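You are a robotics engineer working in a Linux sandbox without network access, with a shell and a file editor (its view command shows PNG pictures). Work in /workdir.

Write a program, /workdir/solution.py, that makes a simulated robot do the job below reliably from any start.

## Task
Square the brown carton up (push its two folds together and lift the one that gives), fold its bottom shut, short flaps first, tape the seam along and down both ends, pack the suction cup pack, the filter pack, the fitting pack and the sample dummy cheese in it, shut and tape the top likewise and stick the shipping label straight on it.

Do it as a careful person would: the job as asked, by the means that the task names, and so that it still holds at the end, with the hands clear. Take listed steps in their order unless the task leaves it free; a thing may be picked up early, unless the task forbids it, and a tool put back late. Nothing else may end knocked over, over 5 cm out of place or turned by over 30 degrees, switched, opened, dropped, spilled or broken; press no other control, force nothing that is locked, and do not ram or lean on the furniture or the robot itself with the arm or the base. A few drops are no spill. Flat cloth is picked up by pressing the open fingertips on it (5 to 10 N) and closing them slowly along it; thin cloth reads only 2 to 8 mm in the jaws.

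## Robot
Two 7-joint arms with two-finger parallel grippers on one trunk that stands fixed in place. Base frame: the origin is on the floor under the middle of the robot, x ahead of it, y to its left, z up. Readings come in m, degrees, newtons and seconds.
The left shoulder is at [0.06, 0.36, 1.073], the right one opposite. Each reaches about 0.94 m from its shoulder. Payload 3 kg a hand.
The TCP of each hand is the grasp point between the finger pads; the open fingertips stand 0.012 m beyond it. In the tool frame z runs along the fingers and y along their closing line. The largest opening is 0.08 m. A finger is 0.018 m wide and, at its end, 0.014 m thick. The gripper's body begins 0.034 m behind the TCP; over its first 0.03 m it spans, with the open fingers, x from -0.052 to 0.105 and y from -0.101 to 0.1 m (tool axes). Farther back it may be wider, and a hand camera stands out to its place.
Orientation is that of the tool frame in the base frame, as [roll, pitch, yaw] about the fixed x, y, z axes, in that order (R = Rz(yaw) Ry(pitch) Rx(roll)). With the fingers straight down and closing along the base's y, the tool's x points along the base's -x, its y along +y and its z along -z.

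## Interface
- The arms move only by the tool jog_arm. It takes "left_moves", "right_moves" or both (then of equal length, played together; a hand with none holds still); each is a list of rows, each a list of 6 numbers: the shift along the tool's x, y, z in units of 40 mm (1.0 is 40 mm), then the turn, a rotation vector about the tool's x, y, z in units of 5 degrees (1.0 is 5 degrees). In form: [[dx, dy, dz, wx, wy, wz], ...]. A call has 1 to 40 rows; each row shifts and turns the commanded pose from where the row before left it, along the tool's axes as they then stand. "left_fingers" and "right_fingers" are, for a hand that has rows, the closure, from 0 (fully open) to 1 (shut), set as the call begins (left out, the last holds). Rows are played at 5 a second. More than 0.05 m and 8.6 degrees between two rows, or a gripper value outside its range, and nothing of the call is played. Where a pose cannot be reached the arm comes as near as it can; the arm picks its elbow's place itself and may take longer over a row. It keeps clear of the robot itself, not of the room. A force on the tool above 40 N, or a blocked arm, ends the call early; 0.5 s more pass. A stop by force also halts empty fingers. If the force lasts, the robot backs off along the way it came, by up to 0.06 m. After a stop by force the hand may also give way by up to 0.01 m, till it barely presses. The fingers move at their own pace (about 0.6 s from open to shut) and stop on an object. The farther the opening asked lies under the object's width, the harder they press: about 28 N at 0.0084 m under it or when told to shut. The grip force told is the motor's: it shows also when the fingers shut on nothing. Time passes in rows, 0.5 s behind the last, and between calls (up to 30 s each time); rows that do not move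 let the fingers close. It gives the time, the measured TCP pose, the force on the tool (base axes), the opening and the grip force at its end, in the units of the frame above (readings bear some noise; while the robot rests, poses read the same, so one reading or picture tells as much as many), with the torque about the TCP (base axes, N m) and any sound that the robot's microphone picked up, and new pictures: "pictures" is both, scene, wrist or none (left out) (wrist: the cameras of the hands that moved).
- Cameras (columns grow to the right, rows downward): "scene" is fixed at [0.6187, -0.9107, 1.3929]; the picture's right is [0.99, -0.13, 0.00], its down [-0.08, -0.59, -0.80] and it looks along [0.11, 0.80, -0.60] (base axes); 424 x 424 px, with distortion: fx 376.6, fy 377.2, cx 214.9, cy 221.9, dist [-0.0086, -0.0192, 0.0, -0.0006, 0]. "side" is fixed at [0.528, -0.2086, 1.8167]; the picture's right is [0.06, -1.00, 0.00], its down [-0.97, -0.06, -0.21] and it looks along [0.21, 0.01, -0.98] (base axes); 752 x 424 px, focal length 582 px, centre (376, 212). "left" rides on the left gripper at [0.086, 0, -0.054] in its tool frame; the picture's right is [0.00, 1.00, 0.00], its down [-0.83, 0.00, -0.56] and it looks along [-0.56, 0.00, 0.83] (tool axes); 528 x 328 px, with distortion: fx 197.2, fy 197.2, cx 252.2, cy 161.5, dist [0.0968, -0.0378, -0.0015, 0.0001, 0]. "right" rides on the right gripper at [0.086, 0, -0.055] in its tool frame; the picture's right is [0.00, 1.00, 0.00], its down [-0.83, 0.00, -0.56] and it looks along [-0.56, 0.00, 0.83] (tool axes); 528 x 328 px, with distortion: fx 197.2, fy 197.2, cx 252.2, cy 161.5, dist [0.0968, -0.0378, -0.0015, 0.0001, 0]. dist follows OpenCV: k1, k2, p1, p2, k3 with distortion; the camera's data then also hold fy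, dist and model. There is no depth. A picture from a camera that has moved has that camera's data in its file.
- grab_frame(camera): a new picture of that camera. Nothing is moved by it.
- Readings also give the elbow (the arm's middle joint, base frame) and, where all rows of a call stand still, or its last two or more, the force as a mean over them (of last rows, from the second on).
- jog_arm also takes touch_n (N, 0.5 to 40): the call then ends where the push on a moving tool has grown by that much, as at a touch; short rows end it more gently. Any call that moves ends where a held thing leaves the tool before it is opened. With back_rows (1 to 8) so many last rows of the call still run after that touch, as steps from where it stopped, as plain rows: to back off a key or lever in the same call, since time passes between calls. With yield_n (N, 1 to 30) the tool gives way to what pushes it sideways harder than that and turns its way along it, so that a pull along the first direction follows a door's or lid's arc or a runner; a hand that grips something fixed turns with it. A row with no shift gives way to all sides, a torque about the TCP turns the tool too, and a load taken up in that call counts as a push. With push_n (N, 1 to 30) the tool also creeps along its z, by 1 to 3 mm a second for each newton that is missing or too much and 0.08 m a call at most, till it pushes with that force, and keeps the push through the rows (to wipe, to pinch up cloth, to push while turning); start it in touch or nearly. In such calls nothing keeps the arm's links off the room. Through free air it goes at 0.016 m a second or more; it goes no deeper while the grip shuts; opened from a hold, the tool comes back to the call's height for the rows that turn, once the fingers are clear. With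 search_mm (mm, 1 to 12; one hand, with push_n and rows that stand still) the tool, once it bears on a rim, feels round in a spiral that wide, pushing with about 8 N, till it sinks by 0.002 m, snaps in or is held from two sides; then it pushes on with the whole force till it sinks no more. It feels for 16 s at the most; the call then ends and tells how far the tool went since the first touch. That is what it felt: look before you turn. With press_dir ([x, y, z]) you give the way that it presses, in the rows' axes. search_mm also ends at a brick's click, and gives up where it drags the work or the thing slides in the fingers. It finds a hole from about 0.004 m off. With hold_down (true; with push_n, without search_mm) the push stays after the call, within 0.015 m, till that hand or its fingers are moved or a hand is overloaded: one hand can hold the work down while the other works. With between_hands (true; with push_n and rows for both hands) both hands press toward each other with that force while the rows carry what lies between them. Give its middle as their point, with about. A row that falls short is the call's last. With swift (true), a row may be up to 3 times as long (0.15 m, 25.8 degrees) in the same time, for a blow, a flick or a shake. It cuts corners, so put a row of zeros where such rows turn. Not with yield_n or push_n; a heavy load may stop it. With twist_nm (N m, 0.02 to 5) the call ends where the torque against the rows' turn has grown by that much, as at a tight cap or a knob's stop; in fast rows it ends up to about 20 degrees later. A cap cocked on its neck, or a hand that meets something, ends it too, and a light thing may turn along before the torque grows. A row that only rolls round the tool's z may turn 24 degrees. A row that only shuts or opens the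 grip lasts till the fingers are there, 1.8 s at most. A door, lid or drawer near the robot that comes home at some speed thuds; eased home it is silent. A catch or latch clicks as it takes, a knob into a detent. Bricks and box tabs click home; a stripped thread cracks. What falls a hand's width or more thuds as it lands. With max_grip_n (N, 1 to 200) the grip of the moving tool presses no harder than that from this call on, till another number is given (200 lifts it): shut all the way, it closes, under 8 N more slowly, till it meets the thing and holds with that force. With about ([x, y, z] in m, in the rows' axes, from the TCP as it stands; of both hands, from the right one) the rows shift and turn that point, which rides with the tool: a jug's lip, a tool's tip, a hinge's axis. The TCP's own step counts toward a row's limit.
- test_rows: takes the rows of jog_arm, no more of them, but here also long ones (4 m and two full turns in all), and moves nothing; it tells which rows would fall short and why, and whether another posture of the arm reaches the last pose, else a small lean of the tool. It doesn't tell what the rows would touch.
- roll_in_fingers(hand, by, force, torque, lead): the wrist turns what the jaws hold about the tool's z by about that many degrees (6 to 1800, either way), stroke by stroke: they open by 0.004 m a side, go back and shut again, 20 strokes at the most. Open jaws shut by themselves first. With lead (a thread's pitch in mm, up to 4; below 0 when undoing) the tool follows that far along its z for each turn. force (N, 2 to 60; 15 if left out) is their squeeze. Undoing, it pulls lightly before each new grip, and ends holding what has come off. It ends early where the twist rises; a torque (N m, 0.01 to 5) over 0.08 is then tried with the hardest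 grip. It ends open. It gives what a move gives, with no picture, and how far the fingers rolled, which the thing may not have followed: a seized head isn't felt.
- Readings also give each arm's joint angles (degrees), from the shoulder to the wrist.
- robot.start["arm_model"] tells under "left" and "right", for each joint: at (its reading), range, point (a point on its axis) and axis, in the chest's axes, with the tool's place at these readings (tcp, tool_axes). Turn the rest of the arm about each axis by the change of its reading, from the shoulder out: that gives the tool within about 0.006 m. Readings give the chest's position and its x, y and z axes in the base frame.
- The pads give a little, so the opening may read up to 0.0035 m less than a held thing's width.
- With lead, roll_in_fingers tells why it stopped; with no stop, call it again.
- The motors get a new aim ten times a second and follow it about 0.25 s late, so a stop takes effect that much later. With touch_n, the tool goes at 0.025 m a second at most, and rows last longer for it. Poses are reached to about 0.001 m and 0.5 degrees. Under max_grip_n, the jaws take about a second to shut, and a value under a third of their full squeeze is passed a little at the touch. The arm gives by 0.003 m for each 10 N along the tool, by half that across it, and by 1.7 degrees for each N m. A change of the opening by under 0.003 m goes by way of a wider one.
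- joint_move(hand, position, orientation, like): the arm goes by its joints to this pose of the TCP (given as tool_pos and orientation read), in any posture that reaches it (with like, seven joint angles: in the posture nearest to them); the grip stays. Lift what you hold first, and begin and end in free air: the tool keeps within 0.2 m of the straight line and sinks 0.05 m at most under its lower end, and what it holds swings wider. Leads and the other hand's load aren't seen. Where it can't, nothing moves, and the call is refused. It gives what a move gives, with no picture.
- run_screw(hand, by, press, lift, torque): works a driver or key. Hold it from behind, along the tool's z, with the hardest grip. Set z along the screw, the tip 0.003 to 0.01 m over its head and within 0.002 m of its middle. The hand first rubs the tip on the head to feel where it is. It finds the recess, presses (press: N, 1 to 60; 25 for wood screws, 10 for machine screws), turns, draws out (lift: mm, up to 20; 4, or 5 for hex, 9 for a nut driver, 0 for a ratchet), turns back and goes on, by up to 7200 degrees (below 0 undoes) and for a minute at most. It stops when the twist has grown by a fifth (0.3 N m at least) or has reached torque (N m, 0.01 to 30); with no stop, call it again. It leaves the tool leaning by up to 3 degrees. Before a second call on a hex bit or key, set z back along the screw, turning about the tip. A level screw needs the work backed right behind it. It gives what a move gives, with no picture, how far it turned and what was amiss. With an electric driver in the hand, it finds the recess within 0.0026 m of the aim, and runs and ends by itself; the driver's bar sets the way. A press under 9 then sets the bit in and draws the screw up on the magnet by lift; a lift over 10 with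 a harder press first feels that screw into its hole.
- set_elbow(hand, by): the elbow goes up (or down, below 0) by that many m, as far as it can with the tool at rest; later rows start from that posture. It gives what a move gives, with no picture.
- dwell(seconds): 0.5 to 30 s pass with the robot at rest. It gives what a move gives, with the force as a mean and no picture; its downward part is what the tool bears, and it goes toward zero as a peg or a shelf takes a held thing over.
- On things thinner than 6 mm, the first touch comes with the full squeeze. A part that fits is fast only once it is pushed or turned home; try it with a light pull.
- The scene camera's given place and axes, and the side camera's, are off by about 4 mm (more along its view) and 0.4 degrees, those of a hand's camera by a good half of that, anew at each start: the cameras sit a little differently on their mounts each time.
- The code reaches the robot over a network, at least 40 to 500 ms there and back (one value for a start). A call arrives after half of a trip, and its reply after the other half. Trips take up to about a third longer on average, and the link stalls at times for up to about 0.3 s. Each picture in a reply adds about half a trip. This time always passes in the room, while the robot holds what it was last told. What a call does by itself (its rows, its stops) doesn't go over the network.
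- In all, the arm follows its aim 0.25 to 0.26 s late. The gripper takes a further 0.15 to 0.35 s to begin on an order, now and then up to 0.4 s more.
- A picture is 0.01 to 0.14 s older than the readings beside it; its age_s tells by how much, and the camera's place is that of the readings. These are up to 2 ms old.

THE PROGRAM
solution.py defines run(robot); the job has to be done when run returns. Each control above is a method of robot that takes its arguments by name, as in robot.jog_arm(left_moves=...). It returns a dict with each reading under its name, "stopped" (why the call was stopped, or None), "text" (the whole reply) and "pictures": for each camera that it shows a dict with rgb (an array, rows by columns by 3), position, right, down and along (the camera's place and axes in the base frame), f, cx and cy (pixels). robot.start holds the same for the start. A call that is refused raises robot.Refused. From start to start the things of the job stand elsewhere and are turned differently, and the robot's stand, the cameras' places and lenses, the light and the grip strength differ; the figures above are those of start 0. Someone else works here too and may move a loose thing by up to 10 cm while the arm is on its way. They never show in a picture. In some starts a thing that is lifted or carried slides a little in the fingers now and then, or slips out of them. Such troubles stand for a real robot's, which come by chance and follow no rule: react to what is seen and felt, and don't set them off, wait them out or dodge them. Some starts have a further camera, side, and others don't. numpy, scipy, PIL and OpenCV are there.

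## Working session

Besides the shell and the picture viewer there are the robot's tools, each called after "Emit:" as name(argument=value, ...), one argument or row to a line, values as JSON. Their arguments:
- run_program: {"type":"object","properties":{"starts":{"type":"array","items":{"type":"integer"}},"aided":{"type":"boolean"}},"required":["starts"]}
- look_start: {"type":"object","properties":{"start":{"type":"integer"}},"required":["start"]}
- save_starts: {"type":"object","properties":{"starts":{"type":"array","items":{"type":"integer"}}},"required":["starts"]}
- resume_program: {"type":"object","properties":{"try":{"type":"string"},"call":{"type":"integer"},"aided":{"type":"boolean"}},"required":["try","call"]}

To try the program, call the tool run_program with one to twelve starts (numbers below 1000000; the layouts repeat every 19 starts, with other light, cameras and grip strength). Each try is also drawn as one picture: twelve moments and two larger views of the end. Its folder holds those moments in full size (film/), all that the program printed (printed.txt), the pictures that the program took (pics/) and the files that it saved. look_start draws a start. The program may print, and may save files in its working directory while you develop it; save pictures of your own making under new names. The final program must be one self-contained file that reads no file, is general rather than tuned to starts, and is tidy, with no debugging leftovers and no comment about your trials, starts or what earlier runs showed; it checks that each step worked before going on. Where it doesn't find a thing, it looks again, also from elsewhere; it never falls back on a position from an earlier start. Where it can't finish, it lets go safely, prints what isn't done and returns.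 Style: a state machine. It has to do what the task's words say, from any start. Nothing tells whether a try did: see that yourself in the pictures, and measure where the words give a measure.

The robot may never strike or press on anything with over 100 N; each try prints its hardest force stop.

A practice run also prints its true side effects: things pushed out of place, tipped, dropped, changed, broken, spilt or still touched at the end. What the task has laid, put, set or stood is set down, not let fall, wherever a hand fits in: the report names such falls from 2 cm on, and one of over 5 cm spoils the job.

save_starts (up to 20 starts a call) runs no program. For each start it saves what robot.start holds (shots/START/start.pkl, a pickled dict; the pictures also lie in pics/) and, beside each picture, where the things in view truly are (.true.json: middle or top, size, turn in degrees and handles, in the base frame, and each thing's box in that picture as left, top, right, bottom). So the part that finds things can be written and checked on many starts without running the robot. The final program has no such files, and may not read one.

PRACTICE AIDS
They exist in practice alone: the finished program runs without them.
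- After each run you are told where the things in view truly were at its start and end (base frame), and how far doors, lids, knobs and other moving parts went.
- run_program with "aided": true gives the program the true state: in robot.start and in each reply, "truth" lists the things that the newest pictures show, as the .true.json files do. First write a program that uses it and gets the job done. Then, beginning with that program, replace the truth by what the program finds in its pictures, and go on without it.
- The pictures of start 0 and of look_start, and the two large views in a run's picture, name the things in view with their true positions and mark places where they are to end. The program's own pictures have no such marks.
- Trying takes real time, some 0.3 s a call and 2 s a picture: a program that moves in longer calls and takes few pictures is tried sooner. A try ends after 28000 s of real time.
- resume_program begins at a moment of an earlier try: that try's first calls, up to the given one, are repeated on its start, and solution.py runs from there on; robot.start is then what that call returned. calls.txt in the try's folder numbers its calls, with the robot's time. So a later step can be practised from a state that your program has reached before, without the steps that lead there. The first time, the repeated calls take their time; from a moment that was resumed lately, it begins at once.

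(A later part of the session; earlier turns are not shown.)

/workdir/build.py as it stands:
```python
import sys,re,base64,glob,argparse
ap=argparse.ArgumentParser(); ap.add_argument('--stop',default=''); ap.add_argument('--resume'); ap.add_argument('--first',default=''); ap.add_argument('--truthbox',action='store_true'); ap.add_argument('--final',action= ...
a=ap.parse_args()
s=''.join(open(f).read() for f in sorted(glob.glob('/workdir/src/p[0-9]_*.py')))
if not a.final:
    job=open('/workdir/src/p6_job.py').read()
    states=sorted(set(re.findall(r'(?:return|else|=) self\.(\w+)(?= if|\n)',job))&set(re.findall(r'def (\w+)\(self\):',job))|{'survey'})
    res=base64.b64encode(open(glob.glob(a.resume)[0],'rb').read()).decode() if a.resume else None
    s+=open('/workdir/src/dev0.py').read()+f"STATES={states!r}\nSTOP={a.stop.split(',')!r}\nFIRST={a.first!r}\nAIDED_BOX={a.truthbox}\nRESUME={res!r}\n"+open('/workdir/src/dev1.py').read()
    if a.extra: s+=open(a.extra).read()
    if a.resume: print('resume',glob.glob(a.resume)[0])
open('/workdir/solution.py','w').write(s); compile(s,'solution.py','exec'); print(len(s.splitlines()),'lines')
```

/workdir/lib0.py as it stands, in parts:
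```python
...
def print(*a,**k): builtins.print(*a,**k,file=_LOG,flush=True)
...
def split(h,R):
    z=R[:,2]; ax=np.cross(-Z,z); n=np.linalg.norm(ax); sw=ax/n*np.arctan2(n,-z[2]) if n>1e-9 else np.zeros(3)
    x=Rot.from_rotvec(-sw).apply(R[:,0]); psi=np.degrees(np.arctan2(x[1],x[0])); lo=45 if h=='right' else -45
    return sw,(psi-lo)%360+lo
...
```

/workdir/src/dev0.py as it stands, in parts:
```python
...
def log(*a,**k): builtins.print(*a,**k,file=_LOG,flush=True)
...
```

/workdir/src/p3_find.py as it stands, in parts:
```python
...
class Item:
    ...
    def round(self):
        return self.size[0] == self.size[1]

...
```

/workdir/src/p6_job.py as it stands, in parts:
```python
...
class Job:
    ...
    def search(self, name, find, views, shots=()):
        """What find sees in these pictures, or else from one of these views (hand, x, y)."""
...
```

Emit:
resume_program(
  try="068_start157",
  call=208,
)

```text
start 157: the program ran to its end; ended at 797 s after 129 calls; force stops 0; side effects: none; picture: runs/071_start157/film.png
truly, at the start (base frame, m): brown carton middle [0.792, -0.294, 0.742], turned -117.0 degrees; suction cup pack middle [0.705, -0.096, 0.758], turned 110.0 degrees; brown carton inside top [0.754, -0.275, 0.818], turned -117.0 degrees; filter pack middle [0.836, -0.098, 0.76], turned -46.0 degrees; fitting pack middle [0.708, 0.104, 0.754], turned 67.0 degrees; sample dummy cheese middle [0.659, 0.009, 0.758], turned -37.0 degrees; shipping label middle [0.825, 0.05, 0.815], turned -64.0 degrees; brown carton back bottom flap middle [0.648, -0.389, 0.751], turned to 0.0 degrees (shut 90.0, open 0.0); brown carton right bottom flap middle [0.638, -0.418, 0.744], turned to -0.0 degrees (shut 90.0, open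 0.0); brown carton front bottom flap middle [0.715, -0.255, 0.742], turned to 0.0 degrees (shut 90.0, open 0.0); brown carton left bottom flap middle [0.732, -0.23, 0.748], turned to 0.0 degrees (shut 90.0, open 0.0); brown carton back wall middle [0.725, -0.428, 0.751], turned to 178.0 degrees (shut 90.0, open 0.0); brown carton left wall middle [0.805, -0.267, 0.748], turned to 2.0 degrees (shut 90.0, open 0.0)
truly, at the end (base frame, m): brown carton middle [0.697, -0.287, 0.79], turned -179.0 degrees; suction cup pack middle [0.744, -0.209, 0.765], turned 1.0 degrees; brown carton inside top [0.696, -0.21, 0.748], turned -179.0 degrees; filter pack middle [0.653, -0.208, 0.767], turned 1.0 degrees; fitting pack middle [0.653, -0.21, 0.801], turned -180.0 degrees; sample dummy cheese middle [0.733, -0.208, 0.801], turned 17.0 degrees; shipping label middle [0.825, 0.05, 0.815], turned -64.0 degrees; brown carton left top flap middle [0.8, -0.208, 0.872], turned to 0.0 degrees (shut 90.0, open 0.0); brown carton right top flap middle [0.586, -0.211, 0.872], turned to -0.0 degrees (shut 90.0, open 0.0); brown carton front top flap middle [0.697, -0.318, 0.86], turned to -54.8 degrees (shut 90.0, open 0.0); brown carton back top flap middle [0.689, -0.102, 0.86], turned to -54.4 degrees (shut 90.0, open 0.0); brown carton back wall middle [0.69, -0.133, 0.79], turned to 92.2 degrees (shut 90.0, open 0.0); brown carton left wall middle [0.8, -0.208, 0.79], turned to 87.8 degrees (shut 90.0, open 0.0); brown carton right wall middle [0.586, -0.211, 0.79], turned to 87.8 degrees (shut 90.0, open 0.0); brown carton front bottom flap middle [0.697, -0.248, 0.742], turned to 90.0 degrees (shut 90.0, open 0.0); brown carton back bottom flap middle [0.69, -0.171, 0.742],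 turned to 90.0 degrees (shut 90.0, open 0.0)
truly, parts that move: brown carton back bottom flap turns from 90 (shut) to 0 (open) degrees: 0 at the start, 0 to 90.1 on the way, 90 at the end; brown carton right bottom flap turns from 90 (shut) to 0 (open) degrees: -0 at the start, -0 to 89.8 on the way, 89.7 at the end; brown carton front bottom flap turns from 90 (shut) to 0 (open) degrees: 0 at the start, 0 to 90.1 on the way, 90 at the end; brown carton left bottom flap turns from 90 (shut) to 0 (open) degrees: 0 at the start, 0 to 89.8 on the way, 89.7 at the end; brown carton back wall turns from 90 (shut) to 0 (open) degrees: 178 at the start, 92.2 to 178 on the way, 92.2 at the end; brown carton left wall turns from 90 (shut) to 0 (open) degrees: 2 at the start, 2 to 87.8 on the way, 87.8 at the end; brown carton back top flap turns from 90 (shut) to 0 (open) degrees: -54.4 at the start, -73.1 to -54.4 on the way, -54.4 at the end; brown carton front top flap turns from 90 (shut) to 0 (open) degrees: -54.8 at the start, -71.6 to -54.8 on the way, -54.8 at the end
Not done: shut and tape its top; stick the label on
```

```bash
cd /workdir && python3 - <<'E'
import re,glob
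for f in sorted(glob.glob('/workdir/runs/068_start*/log.txt')):
    st=None;q4=0;fl=0
    for l in open(f):
        if l.startswith('STATE'): st=l.split()[1]
        if l.startswith('#') and st.startswith('cut_tape'):
            m=re.search(r'R\[.*?q\[(.*?)\]',l)
            if m: q4=max(q4,int(m.group(1).split()[3]))
        if l.startswith('#') and st.startswith('take_label') and 'take_label' in l:
            m=re.search(r'F\[(.*?)\]',l)
            if m: fl=max(fl,sum(float(v)**2 for v in m.group(1).split())**.5)
    print(f[-16:-8],q4,round(fl,1),end=' | ')
E
python3 build.py
```

```text
start153 164 1.6 | start154 164 1.4 | start155 164 1.7 | start156 165 2.5 | start157 165 0 | start158 167 1.5 | start159 164 1.2 | start160 166 1.9 | start161 169 4.0 | start162 167 1.6 | start163 169 1.4 | start164 169 2.5 | 2501 lines
```

Emit:
run_program(
  starts=[151,152,165,166,167,168,169,170,171,172,173,174],
)

```text
start 151: the program ran to its end; ended at 951 s after 375 calls; force stops 0; side effects: none; picture: runs/072_start151/film.png
truly, at the start (base frame, m): brown carton middle [0.715, -0.205, 0.742], turned -90.0 degrees; suction cup pack middle [0.605, 0.125, 0.758], turned -86.0 degrees; brown carton inside top [0.673, -0.205, 0.818], turned -90.0 degrees; filter pack middle [0.592, -0.041, 0.76], turned 154.0 degrees; fitting pack middle [0.694, 0.083, 0.754], turned -85.0 degrees; sample dummy cheese middle [0.772, -0.041, 0.758], turned 162.0 degrees; shipping label middle [0.87, 0.065, 0.815], turned -90.0 degrees; brown carton back bottom flap middle [0.629, -0.355, 0.751], turned to 0.0 degrees (shut 90.0, open 0.0); brown carton front bottom flap middle [0.629, -0.205, 0.742], turned to 0.0 degrees (shut 90.0, open 0.0); brown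 carton left bottom flap middle [0.632, -0.175, 0.748], turned to 0.0 degrees (shut 90.0, open 0.0); brown carton right bottom flap middle [0.632, -0.385, 0.744], turned to -0.0 degrees (shut 90.0, open 0.0); brown carton back wall middle [0.715, -0.355, 0.751], turned to 178.0 degrees (shut 90.0, open 0.0); brown carton left wall middle [0.715, -0.175, 0.748], turned to 2.0 degrees (shut 90.0, open 0.0); brown carton right wall middle [0.715, -0.386, 0.744], turned to 2.0 degrees (shut 90.0, open 0.0); brown carton back top flap middle [0.801, -0.355, 0.751], turned to 0.0 degrees (shut 90.0, open 0.0); brown carton left top flap middle [0.797, -0.175, 0.748], turned to 0.0 degrees (shut 90.0, open 0.0)
truly, at the end (base frame, m): brown carton middle [0.703, -0.298, 0.79], turned 180.0 degrees; suction cup pack middle [0.75, -0.211, 0.765], turned -180.0 degrees; brown carton inside top [0.703, -0.222, 0.748], turned 180.0 degrees; filter pack middle [0.659, -0.221, 0.767], turned 0.0 degrees; fitting pack middle [0.66, -0.222, 0.801], turned 0.0 degrees; sample dummy cheese middle [0.738, -0.219, 0.801], turned 125.0 degrees; shipping label middle [0.694, -0.251, 0.84], turned -90.0 degrees; blue tape gun middle [0.737, -0.639, 0.769], turned 10.0 degrees; label feeder middle [0.896, 0.065, 0.777], turned -90.0 degrees; brown carton front top flap middle [0.703, -0.26, 0.838], turned to 90.1 degrees (shut 90.0, open 0.0); brown carton back wall middle [0.698, -0.145, 0.79], turned to 92.4 degrees (shut 90.0, open 0.0); brown carton back top flap middle [0.697, -0.183, 0.838], turned to 90.0 degrees (shut 90.0, open 0.0)
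truly, parts that move: brown carton back bottom flap turns from 90 (shut) to 0 (open) degrees: 0 at the start, -106.7 to 90.3 on the way, 90 at the end; brown carton front bottom flap turns from 90 (shut) to 0 (open) degrees: 0 at the start, -110.5 to 90.3 on the way, 90 at the end; brown carton left bottom flap turns from 90 (shut) to 0 (open) degrees: 0 at the start, -6.2 to 107.4 on the way, 89.7 at the end; brown carton right bottom flap turns from 90 (shut) to 0 (open) degrees: -0 at the start, -1.9 to 108.9 on the way, 89.7 at the end; brown carton back wall turns from 90 (shut) to 0 (open) degrees: 178 at the start, 47.2 to 178 on the way, 92.4 at the end; brown carton left wall turns from 90 (shut) to 0 (open) degrees: 2 at the start, 2 to 132.8 on the way, 87.6 at the end; brown carton right wall turns from 90 (shut) to 0 (open) degrees: 2 at the start, 2 to 132.8 on the way, 87.6 at the end; brown carton back top flap turns from 90 (shut) to 0 (open) degrees: 0 at the start, -105.9 to 90.3 on the way, 90 at the end
The job is done.

start 152: the program ran to its end; ended at 1006 s after 424 calls; force stops 0; side effects: none; picture: runs/072_start152/film.png
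truly, at the start (base frame, m): brown carton middle [0.667, -0.21, 0.742], turned -76.0 degrees; suction cup pack middle [0.607, 0.105, 0.758], turned -22.0 degrees; brown carton inside top [0.627, -0.22, 0.818], turned -76.0 degrees; filter pack middle [0.691, 0.004, 0.76], turned 52.0 degrees; fitting pack middle [0.772, 0.056, 0.754], turned 77.0 degrees; sample dummy cheese middle [0.779, 0.196, 0.758], turned -177.0 degrees; shipping label middle [0.872, 0.017, 0.815], turned -88.0 degrees; brown carton back bottom flap middle [0.62, -0.376, 0.751], turned to 0.0 degrees (shut 90.0, open 0.0); brown carton front bottom flap middle [0.584, -0.231, 0.742], turned to 0.0 degrees (shut 90.0, open 0.0); brown carton left bottom flap middle [0.58, -0.201, 0.748], turned to 0.0 degrees (shut 90.0, open 0.0); brown carton back wall middle [0.704, -0.355, 0.751], turned to 178.0 degrees (shut 90.0, open 0.0); brown carton left wall middle [0.66, -0.181, 0.748], turned to 2.0 degrees (shut 90.0, open 0.0); brown carton back top flap middle [0.788, -0.334, 0.751], turned to 0.0 degrees (shut 90.0, open 0.0); brown carton left top flap middle [0.74, -0.161, 0.748], turned to 0.0 degrees (shut 90.0, open 0.0); brown carton front top flap middle [0.751, -0.189, 0.742], turned to 0.0 degrees (shut 90.0, open 0.0); blue tape gun middle [0.722, -0.538, 0.769], turned 1.0 degrees
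truly, at the end (base frame, m): brown carton middle [0.704, -0.281, 0.79], turned 179.0 degrees; suction cup pack middle [0.753, -0.206, 0.765], turned 178.0 degrees; brown carton inside top [0.706, -0.204, 0.748], turned 179.0 degrees; filter pack middle [0.671, -0.202, 0.767], turned 180.0 degrees; fitting pack middle [0.665, -0.205, 0.801], turned 180.0 degrees; sample dummy cheese middle [0.74, -0.207, 0.801], turned 145.0 degrees; shipping label middle [0.697, -0.232, 0.84], turned -91.0 degrees; blue tape gun middle [0.722, -0.539, 0.769], turned 1.0 degrees; label feeder middle [0.898, 0.017, 0.777], turned -88.0 degrees; brown carton back top flap middle [0.7, -0.165, 0.838], turned to 90.0 degrees (shut 90.0, open 0.0); brown carton back wall middle [0.701, -0.127, 0.79], turned to 92.5 degrees (shut 90.0, open 0.0); brown carton front top flap middle [0.705, -0.243, 0.838], turned to 90.1 degrees (shut 90.0, open 0.0)
truly, parts that move: brown carton back bottom flap turns from 90 (shut) to 0 (open) degrees: 0 at the start, -109.8 to 90.3 on the way, 90 at the end; brown carton front bottom flap turns from 90 (shut) to 0 (open) degrees: 0 at the start, -108.8 to 90.3 on the way, 90 at the end; brown carton left bottom flap turns from 90 (shut) to 0 (open) degrees: 0 at the start, -5.1 to 110.8 on the way, 89.7 at the end; brown carton back wall turns from 90 (shut) to 0 (open) degrees: 178 at the start, 46.1 to 178 on the way, 92.5 at the end; brown carton left wall turns from 90 (shut) to 0 (open) degrees: 2 at the start, 2 to 133.9 on the way, 87.5 at the end; brown carton back top flap turns from 90 (shut) to 0 (open) degrees: 0 at the start, -109.6 to 90.3 on the way, 90 at the end; brown carton left top flap turns from 90 (shut) to 0 (open) degrees: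 0 at the start, 0 to 97.8 on the way, 89.8 at the end; brown carton front top flap turns from 90 (shut) to 0 (open) degrees: 0 at the start, -106.8 to 90.3 on the way, 90.1 at the end
return_gun: stopped in row 22 (right hand): the held thing left the tool; the commanded pose is now the measured one
The job is done.

start 165: the program ran to its end; ended at 1084 s after 422 calls; force stops 0; side effects: none; picture: runs/072_start165/film.png
truly, at the start (base frame, m): brown carton middle [0.671, -0.153, 0.742], turned -91.0 degrees; suction cup pack middle [0.651, 0.006, 0.758], turned 170.0 degrees; brown carton inside top [0.629, -0.152, 0.818], turned -91.0 degrees; filter pack middle [0.663, 0.101, 0.76], turned 3.0 degrees; fitting pack middle [0.707, 0.178, 0.754], turned -33.0 degrees; sample dummy cheese middle [0.82, 0.076, 0.758], turned 52.0 degrees; shipping label middle [0.898, 0.204, 0.815], turned -73.0 degrees; brown carton front bottom flap middle [0.585, -0.151, 0.742], turned to 0.0 degrees (shut 90.0, open 0.0); brown carton left bottom flap middle [0.589, -0.121, 0.748], turned to 0.0 degrees (shut 90.0, open 0.0); brown carton back bottom flap middle [0.581, -0.301, 0.751], turned to 0.0 degrees (shut 90.0, open 0.0); brown carton left wall middle [0.672, -0.123, 0.748], turned to 2.0 degrees (shut 90.0, open 0.0); brown carton right bottom flap middle [0.584, -0.331, 0.744], turned to -0.0 degrees (shut 90.0, open 0.0); brown carton back wall middle [0.667, -0.303, 0.751], turned to 178.0 degrees (shut 90.0, open 0.0); brown carton right wall middle [0.667, -0.333, 0.744], turned to 2.0 degrees (shut 90.0, open 0.0); brown carton left top flap middle [0.754, -0.125, 0.748], turned to 0.0 degrees (shut 90.0, open 0.0); brown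 carton front top flap middle [0.757, -0.155, 0.742], turned to 0.0 degrees (shut 90.0, open 0.0)
truly, at the end (base frame, m): brown carton middle [0.701, -0.289, 0.79], turned 179.0 degrees; suction cup pack middle [0.749, -0.21, 0.765], turned 180.0 degrees; brown carton inside top [0.702, -0.213, 0.748], turned 179.0 degrees; filter pack middle [0.663, -0.209, 0.767], turned 178.0 degrees; fitting pack middle [0.657, -0.212, 0.801], turned -2.0 degrees; sample dummy cheese middle [0.736, -0.213, 0.801], turned 44.0 degrees; shipping label middle [0.692, -0.243, 0.84], turned -91.0 degrees; blue tape gun middle [0.833, -0.547, 0.769], turned -4.0 degrees; label feeder middle [0.923, 0.212, 0.777], turned -73.0 degrees; small round dummy cheese middle [0.718, -0.882, 0.771], turned -69.0 degrees; brown carton front top flap middle [0.701, -0.251, 0.838], turned to 90.1 degrees (shut 90.0, open 0.0); brown carton back top flap middle [0.698, -0.174, 0.838], turned to 90.0 degrees (shut 90.0, open 0.0); brown carton back wall middle [0.698, -0.136, 0.79], turned to 91.6 degrees (shut 90.0, open 0.0); small round dummy cheese middle [0.801, -0.882, 0.771], turned 153.0 degrees
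truly, parts that move: brown carton front bottom flap turns from 90 (shut) to 0 (open) degrees: 0 at the start, -109.5 to 90.3 on the way, 90 at the end; brown carton left bottom flap turns from 90 (shut) to 0 (open) degrees: 0 at the start, -4.8 to 106.8 on the way, 89.7 at the end; brown carton back bottom flap turns from 90 (shut) to 0 (open) degrees: 0 at the start, -108 to 90.3 on the way, 90 at the end; brown carton left wall turns from 90 (shut) to 0 (open) degrees: 2 at the start, 2 to 135 on the way, 88.4 at the end; brown carton right bottom flap turns from 90 (shut) to 0 (open) degrees: -0 at the start, -1.5 to 112.5 on the way, 89.7 at the end; brown carton back wall turns from 90 (shut) to 0 (open) degrees: 178 at the start, 45 to 178 on the way, 91.6 at the end; brown carton right wall turns from 90 (shut) to 0 (open) degrees: 2 at the start, 2 to 135 on the way, 88.4 at the end; brown carton left top flap turns from 90 (shut) to 0 (open) degrees: 0 at the start, 0 to 98.6 on the way, 89.8 at the end
return_gun: stopped in row 35 (right hand): the held thing left the tool; the commanded pose is now the measured one
The job is done.

start 166: the program ran to its end; ended at 984 s after 403 calls; force stops 0; side effects: none; picture: runs/072_start166/film.png
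truly, at the start (base frame, m): brown carton middle [0.771, -0.292, 0.742], turned -80.0 degrees; suction cup pack middle [0.606, 0.098, 0.758], turned 118.0 degrees; brown carton inside top [0.73, -0.299, 0.818], turned -80.0 degrees; filter pack middle [0.666, -0.034, 0.76], turned 58.0 degrees; fitting pack middle [0.809, -0.08, 0.754], turned -12.0 degrees; sample dummy cheese middle [0.725, 0.052, 0.758], turned 159.0 degrees; shipping label middle [0.916, 0.072, 0.815], turned -99.0 degrees; label feeder middle [0.942, 0.068, 0.777], turned -99.0 degrees; brown carton left bottom flap middle [0.685, -0.277, 0.748], turned to 0.0 degrees (shut 90.0, open 0.0); brown carton front bottom flap middle [0.686, -0.307, 0.742], turned to 0.0 degrees (shut 90.0, open 0.0)
truly, at the end (base frame, m): brown carton middle [0.702, -0.289, 0.79], turned 179.0 degrees; suction cup pack middle [0.744, -0.213, 0.765], turned -2.0 degrees; brown carton inside top [0.704, -0.212, 0.748], turned 179.0 degrees; filter pack middle [0.663, -0.209, 0.767], turned -1.0 degrees; fitting pack middle [0.66, -0.209, 0.801], turned -1.0 degrees; sample dummy cheese middle [0.743, -0.213, 0.801], turned -142.0 degrees; shipping label middle [0.694, -0.241, 0.84], turned -91.0 degrees; blue tape gun middle [0.86, -0.645, 0.769], turned -9.0 degrees; brown carton front top flap middle [0.703, -0.25, 0.838], turned to 90.1 degrees (shut 90.0, open 0.0); brown carton back top flap middle [0.7, -0.173, 0.838], turned to 90.0 degrees (shut 90.0, open 0.0); brown carton back wall middle [0.7, -0.135, 0.79], turned to 91.9 degrees (shut 90.0, open 0.0); label feeder middle [0.942, 0.068, 0.777], turned -99.0 degrees
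truly, parts that move: brown carton left bottom flap turns from 90 (shut) to 0 (open) degrees: 0 at the start, -5 to 108.7 on the way, 89.7 at the end; brown carton front bottom flap turns from 90 (shut) to 0 (open) degrees: 0 at the start, -110.4 to 90.3 on the way, 90 at the end; brown carton back bottom flap turns from 90 (shut) to 0 (open) degrees: 0 at the start, -108.6 to 90.3 on the way, 90 at the end; brown carton back wall turns from 90 (shut) to 0 (open) degrees: 178 at the start, 45 to 178 on the way, 91.9 at the end; brown carton back top flap turns from 90 (shut) to 0 (open) degrees: 0 at the start, -106.6 to 90.3 on the way, 90 at the end; brown carton left wall turns from 90 (shut) to 0 (open) degrees: 2 at the start, 2 to 135 on the way, 88.1 at the end; brown carton left top flap turns from 90 (shut) to 0 (open) degrees: 0 at the start, 0 to 96.2 on the way, 89.8 at the end; brown carton front top flap turns from 90 (shut) to 0 (open) degrees: 0 at the start, -110.4 to 90.3 on the way, 90.1 at the end
pack: stopped in row 4 (right hand): the held thing left the tool; the commanded pose is now the measured one
pack: stopped in row 9 (right hand): the held thing left the tool; the commanded pose is now the measured one
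take_gun: stopped in row 9 (right hand): the held thing left the tool; the commanded pose is now the measured one
The job is done.

start 167: the program ran to its end; ended at 1007 s after 372 calls; force stops 0; side effects: none; picture: runs/072_start167/film.png
truly, at the start (base frame, m): brown carton middle [0.764, -0.225, 0.742], turned -88.0 degrees; suction cup pack middle [0.646, -0.059, 0.758], turned 93.0 degrees; brown carton inside top [0.721, -0.226, 0.818], turned -88.0 degrees; filter pack middle [0.608, 0.171, 0.76], turned -109.0 degrees; fitting pack middle [0.691, 0.106, 0.754], turned -179.0 degrees; sample dummy cheese middle [0.827, 0.176, 0.758], turned -112.0 degrees; shipping label middle [0.902, 0.055, 0.815], turned -105.0 degrees; brown carton left bottom flap middle [0.68, -0.198, 0.748], turned to 0.0 degrees (shut 90.0, open 0.0); brown carton front bottom flap middle [0.677, -0.228, 0.742], turned to 0.0 degrees (shut 90.0, open 0.0); brown carton back bottom flap middle [0.683, -0.378, 0.751], turned to 0.0 degrees (shut 90.0, open 0.0); brown carton left wall middle [0.762, -0.195, 0.748], turned to 2.0 degrees (shut 90.0, open 0.0); brown carton right bottom flap middle [0.688, -0.408, 0.744], turned to -0.0 degrees (shut 90.0, open 0.0); brown carton back wall middle [0.77, -0.375, 0.751], turned to 178.0 degrees (shut 90.0, open 0.0); label feeder middle [0.927, 0.048, 0.777], turned -105.0 degrees; brown carton right wall middle [0.771, -0.405, 0.744], turned to 2.0 degrees (shut 90.0, open 0.0); brown carton left top flap middle [0.845, -0.191, 0.748], turned to 0.0 degrees (shut 90.0, open 0.0)
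truly, at the end (base frame, m): brown carton middle [0.704, -0.29, 0.79], turned -180.0 degrees; suction cup pack middle [0.747, -0.21, 0.765], turned 180.0 degrees; brown carton inside top [0.703, -0.214, 0.748], turned -180.0 degrees; filter pack middle [0.663, -0.211, 0.767], turned 0.0 degrees; fitting pack middle [0.662, -0.216, 0.801], turned 1.0 degrees; sample dummy cheese middle [0.738, -0.213, 0.801], turned -149.0 degrees; shipping label middle [0.694, -0.242, 0.84], turned -89.0 degrees; blue tape gun middle [0.792, -0.562, 0.769], turned -1.0 degrees; brown carton front top flap middle [0.704, -0.252, 0.838], turned to 90.1 degrees (shut 90.0, open 0.0); label feeder middle [0.927, 0.048, 0.777], turned -105.0 degrees; brown carton back top flap middle [0.697, -0.175, 0.838], turned to 90.0 degrees (shut 90.0, open 0.0); brown carton back wall middle [0.697, -0.137, 0.79], turned to 92.5 degrees (shut 90.0, open 0.0)
truly, parts that move: brown carton left bottom flap turns from 90 (shut) to 0 (open) degrees: 0 at the start, -5.2 to 109.3 on the way, 89.7 at the end; brown carton front bottom flap turns from 90 (shut) to 0 (open) degrees: 0 at the start, -109.6 to 90.3 on the way, 90 at the end; brown carton back bottom flap turns from 90 (shut) to 0 (open) degrees: 0 at the start, -108.3 to 90.3 on the way, 90 at the end; brown carton left wall turns from 90 (shut) to 0 (open) degrees: 2 at the start, 2 to 134.4 on the way, 87.5 at the end; brown carton right bottom flap turns from 90 (shut) to 0 (open) degrees: -0 at the start, -1.3 to 108.6 on the way, 89.7 at the end; brown carton back wall turns from 90 (shut) to 0 (open) degrees: 178 at the start, 45.6 to 178 on the way, 92.5 at the end; brown carton right wall turns from 90 (shut) to 0 (open) degrees: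 2 at the start, 2 to 134.4 on the way, 87.5 at the end; brown carton left top flap turns from 90 (shut) to 0 (open) degrees: 0 at the start, 0 to 95.1 on the way, 89.8 at the end
The job is done.

start 168: the program ran to its end; ended at 1039 s after 404 calls; force stops 0; side effects: none; picture: runs/072_start168/film.png
truly, at the start (base frame, m): brown carton middle [0.738, -0.223, 0.742], turned -118.0 degrees; suction cup pack middle [0.696, 0.247, 0.758], turned -66.0 degrees; brown carton inside top [0.7, -0.203, 0.818], turned -118.0 degrees; filter pack middle [0.811, -0.056, 0.76], turned -48.0 degrees; fitting pack middle [0.693, -0.03, 0.754], turned 65.0 degrees; sample dummy cheese middle [0.776, 0.063, 0.758], turned -62.0 degrees; shipping label middle [0.869, 0.128, 0.815], turned -101.0 degrees; brown carton back bottom flap middle [0.592, -0.315, 0.751], turned to 0.0 degrees (shut 90.0, open 0.0); brown carton right bottom flap middle [0.581, -0.344, 0.744], turned to -0.0 degrees (shut 90.0, open 0.0); brown carton front bottom flap middle [0.661, -0.182, 0.742], turned to 0.0 degrees (shut 90.0, open 0.0); brown carton back wall middle [0.668, -0.355, 0.751], turned to 178.0 degrees (shut 90.0, open 0.0); brown carton right wall middle [0.654, -0.382, 0.744], turned to 2.0 degrees (shut 90.0, open 0.0); brown carton left bottom flap middle [0.679, -0.158, 0.748], turned to 0.0 degrees (shut 90.0, open 0.0); brown carton left wall middle [0.752, -0.196, 0.748], turned to 2.0 degrees (shut 90.0, open 0.0); brown carton back top flap middle [0.745, -0.395, 0.751], turned to 0.0 degrees (shut 90.0, open 0.0); brown carton front top flap middle [0.814, -0.263, 0.742], turned to 0.0 degrees (shut 90.0, open 0.0)
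truly, at the end (base frame, m): brown carton middle [0.702, -0.287, 0.79], turned -179.0 degrees; suction cup pack middle [0.749, -0.207, 0.765], turned 180.0 degrees; brown carton inside top [0.701, -0.211, 0.748], turned -179.0 degrees; filter pack middle [0.663, -0.21, 0.767], turned 0.0 degrees; fitting pack middle [0.66, -0.211, 0.801], turned 0.0 degrees; sample dummy cheese middle [0.736, -0.209, 0.801], turned -99.0 degrees; shipping label middle [0.692, -0.241, 0.84], turned -91.0 degrees; blue tape gun middle [0.742, -0.681, 0.769], turned 23.0 degrees; label feeder middle [0.894, 0.123, 0.777], turned -101.0 degrees; brown carton back top flap middle [0.699, -0.172, 0.838], turned to 90.0 degrees (shut 90.0, open 0.0); brown carton back wall middle [0.699, -0.134, 0.79], turned to 90.6 degrees (shut 90.0, open 0.0); brown carton front top flap middle [0.702, -0.249, 0.838], turned to 90.1 degrees (shut 90.0, open 0.0)
truly, parts that move: brown carton back bottom flap turns from 90 (shut) to 0 (open) degrees: 0 at the start, -108.6 to 90.3 on the way, 90 at the end; brown carton right bottom flap turns from 90 (shut) to 0 (open) degrees: -0 at the start, -1.9 to 109.5 on the way, 89.7 at the end; brown carton front bottom flap turns from 90 (shut) to 0 (open) degrees: 0 at the start, -106.1 to 90.3 on the way, 90 at the end; brown carton back wall turns from 90 (shut) to 0 (open) degrees: 178 at the start, 45 to 178 on the way, 90.6 at the end; brown carton right wall turns from 90 (shut) to 0 (open) degrees: 2 at the start, 2 to 135 on the way, 89.4 at the end; brown carton left bottom flap turns from 90 (shut) to 0 (open) degrees: 0 at the start, -6.2 to 109.3 on the way, 89.7 at the end; brown carton left wall turns from 90 (shut) to 0 (open) degrees: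 2 at the start, 2 to 135 on the way, 89.4 at the end; brown carton back top flap turns from 90 (shut) to 0 (open) degrees: 0 at the start, -107.3 to 90.3 on the way, 90 at the end
The job is done.

start 169: the program ran to its end; ended at 926 s after 372 calls; force stops 0; side effects: none; picture: runs/072_start169/film.png
truly, at the start (base frame, m): brown carton middle [0.681, -0.142, 0.742], turned -52.0 degrees; suction cup pack middle [0.679, 0.108, 0.758], turned -149.0 degrees; brown carton inside top [0.648, -0.168, 0.818], turned -52.0 degrees; filter pack middle [0.581, 0.072, 0.76], turned -57.0 degrees; fitting pack middle [0.727, 0.279, 0.754], turned 126.0 degrees; sample dummy cheese middle [0.794, 0.072, 0.758], turned -120.0 degrees; shipping label middle [0.921, 0.101, 0.815], turned -82.0 degrees; brown carton left bottom flap middle [0.598, -0.169, 0.748], turned to 0.0 degrees (shut 90.0, open 0.0); brown carton front bottom flap middle [0.613, -0.195, 0.742], turned to 0.0 degrees (shut 90.0, open 0.0); brown carton left wall middle [0.663, -0.118, 0.748], turned to 2.0 degrees (shut 90.0, open 0.0); brown carton back bottom flap middle [0.705, -0.313, 0.751], turned to 0.0 degrees (shut 90.0, open 0.0); brown carton left top flap middle [0.728, -0.068, 0.748], turned to 0.0 degrees (shut 90.0, open 0.0); brown carton back wall middle [0.773, -0.261, 0.751], turned to 178.0 degrees (shut 90.0, open 0.0); brown carton front top flap middle [0.75, -0.089, 0.742], turned to 0.0 degrees (shut 90.0, open 0.0); brown carton back top flap middle [0.841, -0.208, 0.751], turned to 0.0 degrees (shut 90.0, open 0.0); label feeder middle [0.947, 0.105, 0.777], turned -82.0 degrees
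truly, at the end (base frame, m): brown carton middle [0.7, -0.286, 0.79], turned 179.0 degrees; suction cup pack middle [0.747, -0.21, 0.765], turned 179.0 degrees; brown carton inside top [0.701, -0.209, 0.748], turned 179.0 degrees; filter pack middle [0.659, -0.208, 0.767], turned -1.0 degrees; fitting pack middle [0.658, -0.208, 0.801], turned 179.0 degrees; sample dummy cheese middle [0.737, -0.21, 0.801], turned -67.0 degrees; shipping label middle [0.688, -0.236, 0.84], turned -91.0 degrees; blue tape gun middle [0.805, -0.516, 0.769], turned 30.0 degrees; label feeder middle [0.946, 0.105, 0.777], turned -82.0 degrees; small round dummy cheese middle [0.718, -0.882, 0.771], turned -69.0 degrees; brown carton back top flap middle [0.696, -0.17, 0.838], turned to 90.0 degrees (shut 90.0, open 0.0); brown carton back wall middle [0.696, -0.132, 0.79], turned to 92.4 degrees (shut 90.0, open 0.0); brown carton front top flap middle [0.701, -0.248, 0.838], turned to 90.1 degrees (shut 90.0, open 0.0); small round dummy cheese middle [0.801, -0.882, 0.771], turned 153.0 degrees
truly, parts that move: brown carton left bottom flap turns from 90 (shut) to 0 (open) degrees: 0 at the start, -5.2 to 107.2 on the way, 89.7 at the end; brown carton front bottom flap turns from 90 (shut) to 0 (open) degrees: 0 at the start, -108.1 to 90.3 on the way, 90 at the end; brown carton left wall turns from 90 (shut) to 0 (open) degrees: 2 at the start, 2 to 135 on the way, 87.6 at the end; brown carton back bottom flap turns from 90 (shut) to 0 (open) degrees: 0 at the start, -108.4 to 90.3 on the way, 90 at the end; brown carton left top flap turns from 90 (shut) to 0 (open) degrees: 0 at the start, 0 to 98.8 on the way, 89.8 at the end; brown carton back wall turns from 90 (shut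) to 0 (open) degrees: 178 at the start, 45 to 178 on the way, 92.4 at the end; brown carton front top flap turns from 90 (shut) to 0 (open) degrees: 0 at the start, -108 to 90.3 on the way, 90.1 at the end; brown carton back top flap turns from 90 (shut) to 0 (open) degrees: 0 at the start, -108.6 to 90.3 on the way, 90 at the end
The job is done.

start 170: the program ran to its end; ended at 941 s after 363 calls; force stops 0; side effects: none; picture: runs/072_start170/film.png
truly, at the start (base frame, m): brown carton middle [0.715, -0.205, 0.742], turned -90.0 degrees; suction cup pack middle [0.605, 0.125, 0.758], turned -86.0 degrees; brown carton inside top [0.673, -0.205, 0.818], turned -90.0 degrees; filter pack middle [0.592, -0.041, 0.76], turned 154.0 degrees; fitting pack middle [0.694, 0.083, 0.754], turned -85.0 degrees; sample dummy cheese middle [0.772, -0.041, 0.758], turned 162.0 degrees; shipping label middle [0.87, 0.065, 0.815], turned -90.0 degrees; brown carton back bottom flap middle [0.629, -0.355, 0.751], turned to 0.0 degrees (shut 90.0, open 0.0); brown carton right bottom flap middle [0.633, -0.385, 0.744], turned to -0.0 degrees (shut 90.0, open 0.0); brown carton back wall middle [0.715, -0.355, 0.751], turned to 178.0 degrees (shut 90.0, open 0.0); brown carton front bottom flap middle [0.629, -0.205, 0.742], turned to 0.0 degrees (shut 90.0, open 0.0); brown carton right wall middle [0.715, -0.385, 0.744], turned to 2.0 degrees (shut 90.0, open 0.0); brown carton left bottom flap middle [0.633, -0.175, 0.748], turned to 0.0 degrees (shut 90.0, open 0.0); brown carton left wall middle [0.715, -0.175, 0.748], turned to 2.0 degrees (shut 90.0, open 0.0); brown carton back top flap middle [0.801, -0.355, 0.751], turned to 0.0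 degrees (shut 90.0, open 0.0); label feeder middle [0.896, 0.065, 0.777], turned -90.0 degrees
truly, at the end (base frame, m): brown carton middle [0.705, -0.287, 0.79], turned 178.0 degrees; suction cup pack middle [0.752, -0.213, 0.765], turned 179.0 degrees; brown carton inside top [0.707, -0.21, 0.748], turned 178.0 degrees; filter pack middle [0.668, -0.207, 0.767], turned -2.0 degrees; fitting pack middle [0.665, -0.207, 0.801], turned -2.0 degrees; sample dummy cheese middle [0.742, -0.214, 0.801], turned 139.0 degrees; shipping label middle [0.693, -0.236, 0.84], turned -91.0 degrees; blue tape gun middle [0.745, -0.638, 0.769], turned 10.0 degrees; label feeder middle [0.896, 0.065, 0.777], turned -90.0 degrees; brown carton back top flap middle [0.702, -0.171, 0.838], turned to 90.0 degrees (shut 90.0, open 0.0); brown carton front top flap middle [0.706, -0.248, 0.838], turned to 90.0 degrees (shut 90.0, open 0.0); brown carton back wall middle [0.703, -0.133, 0.79], turned to 92.5 degrees (shut 90.0, open 0.0)
truly, parts that move: brown carton back bottom flap turns from 90 (shut) to 0 (open) degrees: 0 at the start, -109.5 to 90.3 on the way, 90 at the end; brown carton right bottom flap turns from 90 (shut) to 0 (open) degrees: -0 at the start, -2.3 to 110.8 on the way, 89.7 at the end; brown carton back wall turns from 90 (shut) to 0 (open) degrees: 178 at the start, 45 to 178 on the way, 92.5 at the end; brown carton front bottom flap turns from 90 (shut) to 0 (open) degrees: 0 at the start, -108.6 to 90.3 on the way, 90 at the end; brown carton right wall turns from 90 (shut) to 0 (open) degrees: 2 at the start, 2 to 135 on the way, 87.5 at the end; brown carton left bottom flap turns from 90 (shut) to 0 (open) degrees: 0 at the start, -3.7 to 108.2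 on the way, 89.7 at the end; brown carton left wall turns from 90 (shut) to 0 (open) degrees: 2 at the start, 2 to 135 on the way, 87.5 at the end; brown carton back top flap turns from 90 (shut) to 0 (open) degrees: 0 at the start, -109.9 to 90.3 on the way, 90 at the end
The job is done.

start 171: the program ran to its end; ended at 925 s after 384 calls; force stops 0; side effects: none; picture: runs/072_start171/film.png
truly, at the start (base frame, m): brown carton middle [0.668, -0.21, 0.742], turned -76.0 degrees; suction cup pack middle [0.607, 0.106, 0.758], turned -22.0 degrees; brown carton inside top [0.627, -0.22, 0.818], turned -76.0 degrees; filter pack middle [0.691, 0.005, 0.76], turned 52.0 degrees; fitting pack middle [0.772, 0.056, 0.754], turned 77.0 degrees; sample dummy cheese middle [0.779, 0.196, 0.758], turned -177.0 degrees; shipping label middle [0.872, 0.017, 0.815], turned -88.0 degrees; brown carton back bottom flap middle [0.62, -0.376, 0.751], turned to 0.0 degrees (shut 90.0, open 0.0); brown carton front bottom flap middle [0.584, -0.231, 0.742], turned to 0.0 degrees (shut 90.0, open 0.0); brown carton left bottom flap middle [0.58, -0.201, 0.748], turned to 0.0 degrees (shut 90.0, open 0.0); brown carton right bottom flap middle [0.631, -0.404, 0.744], turned to -0.0 degrees (shut 90.0, open 0.0); brown carton back wall middle [0.704, -0.355, 0.751], turned to 178.0 degrees (shut 90.0, open 0.0); brown carton left wall middle [0.66, -0.181, 0.748], turned to 2.0 degrees (shut 90.0, open 0.0); brown carton right wall middle [0.711, -0.385, 0.744], turned to 2.0 degrees (shut 90.0, open 0.0); brown carton back top flap middle [0.788, -0.334, 0.751], turned to 0.0 degrees (shut 90.0, open 0.0); brown carton front top flap middle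 [0.751, -0.189, 0.742], turned to 0.0 degrees (shut 90.0, open 0.0)
truly, at the end (base frame, m): brown carton middle [0.703, -0.288, 0.79], turned 179.0 degrees; suction cup pack middle [0.755, -0.213, 0.765], turned 179.0 degrees; brown carton inside top [0.704, -0.212, 0.748], turned 179.0 degrees; filter pack middle [0.662, -0.211, 0.767], turned -179.0 degrees; fitting pack middle [0.661, -0.211, 0.801], turned 180.0 degrees; sample dummy cheese middle [0.74, -0.212, 0.801], turned 146.0 degrees; shipping label middle [0.696, -0.238, 0.84], turned -90.0 degrees; blue tape gun middle [0.72, -0.539, 0.769], turned 2.0 degrees; label feeder middle [0.898, 0.018, 0.777], turned -88.0 degrees; brown carton front top flap middle [0.703, -0.25, 0.838], turned to 90.1 degrees (shut 90.0, open 0.0); brown carton back top flap middle [0.7, -0.173, 0.838], turned to 90.0 degrees (shut 90.0, open 0.0); brown carton back wall middle [0.701, -0.135, 0.79], turned to 91.5 degrees (shut 90.0, open 0.0)
truly, parts that move: brown carton back bottom flap turns from 90 (shut) to 0 (open) degrees: 0 at the start, -107.9 to 90.3 on the way, 90 at the end; brown carton front bottom flap turns from 90 (shut) to 0 (open) degrees: 0 at the start, -107.9 to 90.3 on the way, 90 at the end; brown carton left bottom flap turns from 90 (shut) to 0 (open) degrees: 0 at the start, -4.8 to 108 on the way, 89.7 at the end; brown carton right bottom flap turns from 90 (shut) to 0 (open) degrees: -0 at the start, -1.3 to 110.8 on the way, 89.7 at the end; brown carton back wall turns from 90 (shut) to 0 (open) degrees: 178 at the start, 45 to 178 on the way, 91.5 at the end; brown carton left wall turns from 90 (shut) to 0 (open) degrees: 2 at the start, 2 to 135 on the way, 88.5 at the end;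 brown carton right wall turns from 90 (shut) to 0 (open) degrees: 2 at the start, 2 to 135 on the way, 88.5 at the end; brown carton back top flap turns from 90 (shut) to 0 (open) degrees: 0 at the start, -107.8 to 90.3 on the way, 90 at the end
The job is done.

start 172: the program ran to its end; ended at 1014 s after 405 calls; force stops 0; side effects: none; picture: runs/072_start172/film.png
truly, at the start (base frame, m): brown carton middle [0.696, -0.245, 0.742], turned -85.0 degrees; suction cup pack middle [0.585, -0.003, 0.758], turned -155.0 degrees; brown carton inside top [0.654, -0.249, 0.818], turned -85.0 degrees; filter pack middle [0.667, 0.215, 0.76], turned -136.0 degrees; fitting pack middle [0.721, 0.115, 0.754], turned -179.0 degrees; sample dummy cheese middle [0.691, -0.071, 0.758], turned -44.0 degrees; shipping label middle [0.898, 0.049, 0.815], turned -59.0 degrees; brown carton back bottom flap middle [0.625, -0.402, 0.751], turned to 0.0 degrees (shut 90.0, open 0.0); brown carton front bottom flap middle [0.61, -0.253, 0.742], turned to 0.0 degrees (shut 90.0, open 0.0); brown carton back wall middle [0.711, -0.394, 0.751], turned to 178.0 degrees (shut 90.0, open 0.0); brown carton left bottom flap middle [0.611, -0.223, 0.748], turned to 0.0 degrees (shut 90.0, open 0.0); brown carton left wall middle [0.693, -0.215, 0.748], turned to 2.0 degrees (shut 90.0, open 0.0); brown carton back top flap middle [0.797, -0.386, 0.751], turned to 0.0 degrees (shut 90.0, open 0.0); brown carton front top flap middle [0.782, -0.237, 0.742], turned to 0.0 degrees (shut 90.0, open 0.0); brown carton left top flap middle [0.776, -0.207, 0.748], turned to 0.0 degrees (shut 90.0, open 0.0); leaflet middle [1.01, -0.302, 0.873], turned -111.0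 degrees
truly, at the end (base frame, m): brown carton middle [0.703, -0.29, 0.79], turned -179.0 degrees; suction cup pack middle [0.748, -0.209, 0.765], turned -179.0 degrees; brown carton inside top [0.701, -0.214, 0.748], turned -179.0 degrees; filter pack middle [0.659, -0.215, 0.767], turned 1.0 degrees; fitting pack middle [0.655, -0.213, 0.801], turned 1.0 degrees; sample dummy cheese middle [0.738, -0.213, 0.801], turned 11.0 degrees; shipping label middle [0.695, -0.244, 0.84], turned -89.0 degrees; blue tape gun middle [0.817, -0.664, 0.769], turned -13.0 degrees; label feeder middle [0.92, 0.062, 0.777], turned -59.0 degrees; brown carton front top flap middle [0.702, -0.252, 0.838], turned to 90.1 degrees (shut 90.0, open 0.0); brown carton back wall middle [0.694, -0.137, 0.79], turned to 92.5 degrees (shut 90.0, open 0.0); brown carton back top flap middle [0.694, -0.175, 0.838], turned to 90.0 degrees (shut 90.0, open 0.0)
truly, parts that move: brown carton back bottom flap turns from 90 (shut) to 0 (open) degrees: 0 at the start, -107.9 to 90.3 on the way, 90 at the end; brown carton front bottom flap turns from 90 (shut) to 0 (open) degrees: 0 at the start, -110.3 to 90.3 on the way, 90 at the end; brown carton back wall turns from 90 (shut) to 0 (open) degrees: 178 at the start, 46.7 to 178 on the way, 92.5 at the end; brown carton left bottom flap turns from 90 (shut) to 0 (open) degrees: 0 at the start, -4.7 to 109.2 on the way, 89.7 at the end; brown carton left wall turns from 90 (shut) to 0 (open) degrees: 2 at the start, 2 to 133.3 on the way, 87.5 at the end; brown carton back top flap turns from 90 (shut) to 0 (open) degrees: 0 at the start, -107.9 to 90.3 on the way, 90 at the end; brown carton front top flap turns from 90 (shut) to 0 (open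) degrees: 0 at the start, -109.8 to 90.3 on the way, 90.1 at the end; brown carton left top flap turns from 90 (shut) to 0 (open) degrees: 0 at the start, 0 to 100.2 on the way, 89.8 at the end
clear_room: a hand met something on its way in
The job is done.

start 173: the program ran to its end; ended at 1098 s after 395 calls; force stops 0; side effects: none; picture: runs/072_start173/film.png
truly, at the start (base frame, m): brown carton middle [0.665, -0.135, 0.742], turned -91.0 degrees; suction cup pack middle [0.629, 0.198, 0.758], turned 148.0 degrees; brown carton inside top [0.623, -0.134, 0.818], turned -91.0 degrees; filter pack middle [0.646, 0.057, 0.76], turned 95.0 degrees; fitting pack middle [0.74, 0.186, 0.754], turned 160.0 degrees; sample dummy cheese middle [0.776, 0.021, 0.758], turned -95.0 degrees; shipping label middle [0.87, 0.115, 0.815], turned -90.0 degrees; brown carton back bottom flap middle [0.576, -0.283, 0.751], turned to 0.0 degrees (shut 90.0, open 0.0); brown carton right bottom flap middle [0.579, -0.313, 0.744], turned to -0.0 degrees (shut 90.0, open 0.0); brown carton front bottom flap middle [0.579, -0.133, 0.742], turned to 0.0 degrees (shut 90.0, open 0.0); brown carton left bottom flap middle [0.584, -0.103, 0.748], turned to 0.0 degrees (shut 90.0, open 0.0); brown carton back wall middle [0.662, -0.285, 0.751], turned to 178.0 degrees (shut 90.0, open 0.0); brown carton right wall middle [0.662, -0.315, 0.744], turned to 2.0 degrees (shut 90.0, open 0.0); brown carton left wall middle [0.666, -0.105, 0.748], turned to 2.0 degrees (shut 90.0, open 0.0); brown carton back top flap middle [0.749, -0.287, 0.751], turned to 0.0 degrees (shut 90.0, open 0.0); brown carton right top flap middle [0.744, -0.317, 0.744], turned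 to -0.0 degrees (shut 90.0, open 0.0)
truly, at the end (base frame, m): brown carton middle [0.704, -0.29, 0.79], turned 180.0 degrees; suction cup pack middle [0.753, -0.211, 0.765], turned 0.0 degrees; brown carton inside top [0.704, -0.213, 0.748], turned 180.0 degrees; filter pack middle [0.666, -0.213, 0.767], turned 179.0 degrees; fitting pack middle [0.66, -0.211, 0.801], turned 180.0 degrees; sample dummy cheese middle [0.742, -0.212, 0.801], turned -132.0 degrees; shipping label middle [0.696, -0.239, 0.84], turned -90.0 degrees; blue tape gun middle [0.742, -0.588, 0.769], turned 10.0 degrees; label feeder middle [0.896, 0.115, 0.777], turned -90.0 degrees; brown carton front top flap middle [0.704, -0.252, 0.838], turned to 90.1 degrees (shut 90.0, open 0.0); brown carton back top flap middle [0.701, -0.174, 0.838], turned to 90.0 degrees (shut 90.0, open 0.0); brown carton back wall middle [0.701, -0.136, 0.79], turned to 91.6 degrees (shut 90.0, open 0.0)
truly, parts that move: brown carton back bottom flap turns from 90 (shut) to 0 (open) degrees: 0 at the start, -106.5 to 90.3 on the way, 90 at the end; brown carton right bottom flap turns from 90 (shut) to 0 (open) degrees: -0 at the start, -1.6 to 113.5 on the way, 89.7 at the end; brown carton front bottom flap turns from 90 (shut) to 0 (open) degrees: 0 at the start, -112.7 to 90.3 on the way, 90 at the end; brown carton left bottom flap turns from 90 (shut) to 0 (open) degrees: 0 at the start, -3.8 to 107.6 on the way, 89.7 at the end; brown carton back wall turns from 90 (shut) to 0 (open) degrees: 178 at the start, 45 to 178 on the way, 91.6 at the end; brown carton right wall turns from 90 (shut) to 0 (open) degrees: 2 at the start, 2 to 135 on the way, 88.4 at the end; brown carton left wall turns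 from 90 (shut) to 0 (open) degrees: 2 at the start, 2 to 135 on the way, 88.4 at the end; brown carton back top flap turns from 90 (shut) to 0 (open) degrees: 0 at the start, -108.1 to 90.3 on the way, 90 at the end
pack: the left hand's jaws read 0.000 m instead of 0.044 m
The job is done.

start 174: the program ran to its end; ended at 1069 s after 404 calls; force stops 0; side effects: none; picture: runs/072_start174/film.png
truly, at the start (base frame, m): brown carton middle [0.727, -0.324, 0.742], turned -89.0 degrees; suction cup pack middle [0.686, 0.18, 0.758], turned -13.0 degrees; brown carton inside top [0.685, -0.324, 0.818], turned -89.0 degrees; filter pack middle [0.685, -0.067, 0.76], turned 39.0 degrees; fitting pack middle [0.615, 0.025, 0.754], turned 11.0 degrees; sample dummy cheese middle [0.865, -0.163, 0.758], turned 12.0 degrees; shipping label middle [0.866, 0.069, 0.815], turned -90.0 degrees; brown carton back bottom flap middle [0.642, -0.475, 0.751], turned to 0.0 degrees (shut 90.0, open 0.0); brown carton front bottom flap middle [0.64, -0.325, 0.742], turned to 0.0 degrees (shut 90.0, open 0.0); brown carton left bottom flap middle [0.644, -0.295, 0.748], turned to 0.0 degrees (shut 90.0, open 0.0); brown carton right bottom flap middle [0.646, -0.505, 0.744], turned to -0.0 degrees (shut 90.0, open 0.0); brown carton back wall middle [0.728, -0.474, 0.751], turned to 178.0 degrees (shut 90.0, open 0.0); brown carton left wall middle [0.726, -0.294, 0.748], turned to 2.0 degrees (shut 90.0, open 0.0); brown carton right wall middle [0.729, -0.504, 0.744], turned to 2.0 degrees (shut 90.0, open 0.0); brown carton back top flap middle [0.815, -0.473, 0.751], turned to 0.0 degrees (shut 90.0, open 0.0); brown carton left top flap middle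 [0.809, -0.293, 0.748], turned to 0.0 degrees (shut 90.0, open 0.0)
truly, at the end (base frame, m): brown carton middle [0.705, -0.285, 0.79], turned -180.0 degrees; suction cup pack middle [0.752, -0.207, 0.765], turned 179.0 degrees; brown carton inside top [0.705, -0.209, 0.748], turned -180.0 degrees; filter pack middle [0.664, -0.207, 0.767], turned -178.0 degrees; fitting pack middle [0.662, -0.209, 0.801], turned -179.0 degrees; sample dummy cheese middle [0.738, -0.208, 0.801], turned -64.0 degrees; shipping label middle [0.697, -0.237, 0.84], turned -89.0 degrees; blue tape gun middle [0.761, -0.666, 0.769], turned 23.0 degrees; label feeder middle [0.892, 0.069, 0.777], turned -90.0 degrees; brown carton back top flap middle [0.699, -0.17, 0.838], turned to 90.0 degrees (shut 90.0, open 0.0); brown carton back wall middle [0.699, -0.132, 0.79], turned to 92.4 degrees (shut 90.0, open 0.0); brown carton front top flap middle [0.705, -0.247, 0.838], turned to 90.1 degrees (shut 90.0, open 0.0)
truly, parts that move: brown carton back bottom flap turns from 90 (shut) to 0 (open) degrees: 0 at the start, -109.3 to 90.3 on the way, 90 at the end; brown carton front bottom flap turns from 90 (shut) to 0 (open) degrees: 0 at the start, -109.4 to 90.3 on the way, 90 at the end; brown carton left bottom flap turns from 90 (shut) to 0 (open) degrees: 0 at the start, -5.5 to 108.9 on the way, 89.7 at the end; brown carton right bottom flap turns from 90 (shut) to 0 (open) degrees: -0 at the start, -2.5 to 112.5 on the way, 89.7 at the end; brown carton back wall turns from 90 (shut) to 0 (open) degrees: 178 at the start, 46.2 to 178 on the way, 92.4 at the end; brown carton left wall turns from 90 (shut) to 0 (open) degrees: 2 at the start, 2 to 133.8 on the way, 87.6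 at the end; brown carton right wall turns from 90 (shut) to 0 (open) degrees: 2 at the start, 2 to 133.8 on the way, 87.6 at the end; brown carton back top flap turns from 90 (shut) to 0 (open) degrees: 0 at the start, -108.9 to 90.3 on the way, 90 at the end
clear_room: stopped in row 10 (right hand): the held thing left the tool; the commanded pose is now the measured one
The job is done.
```

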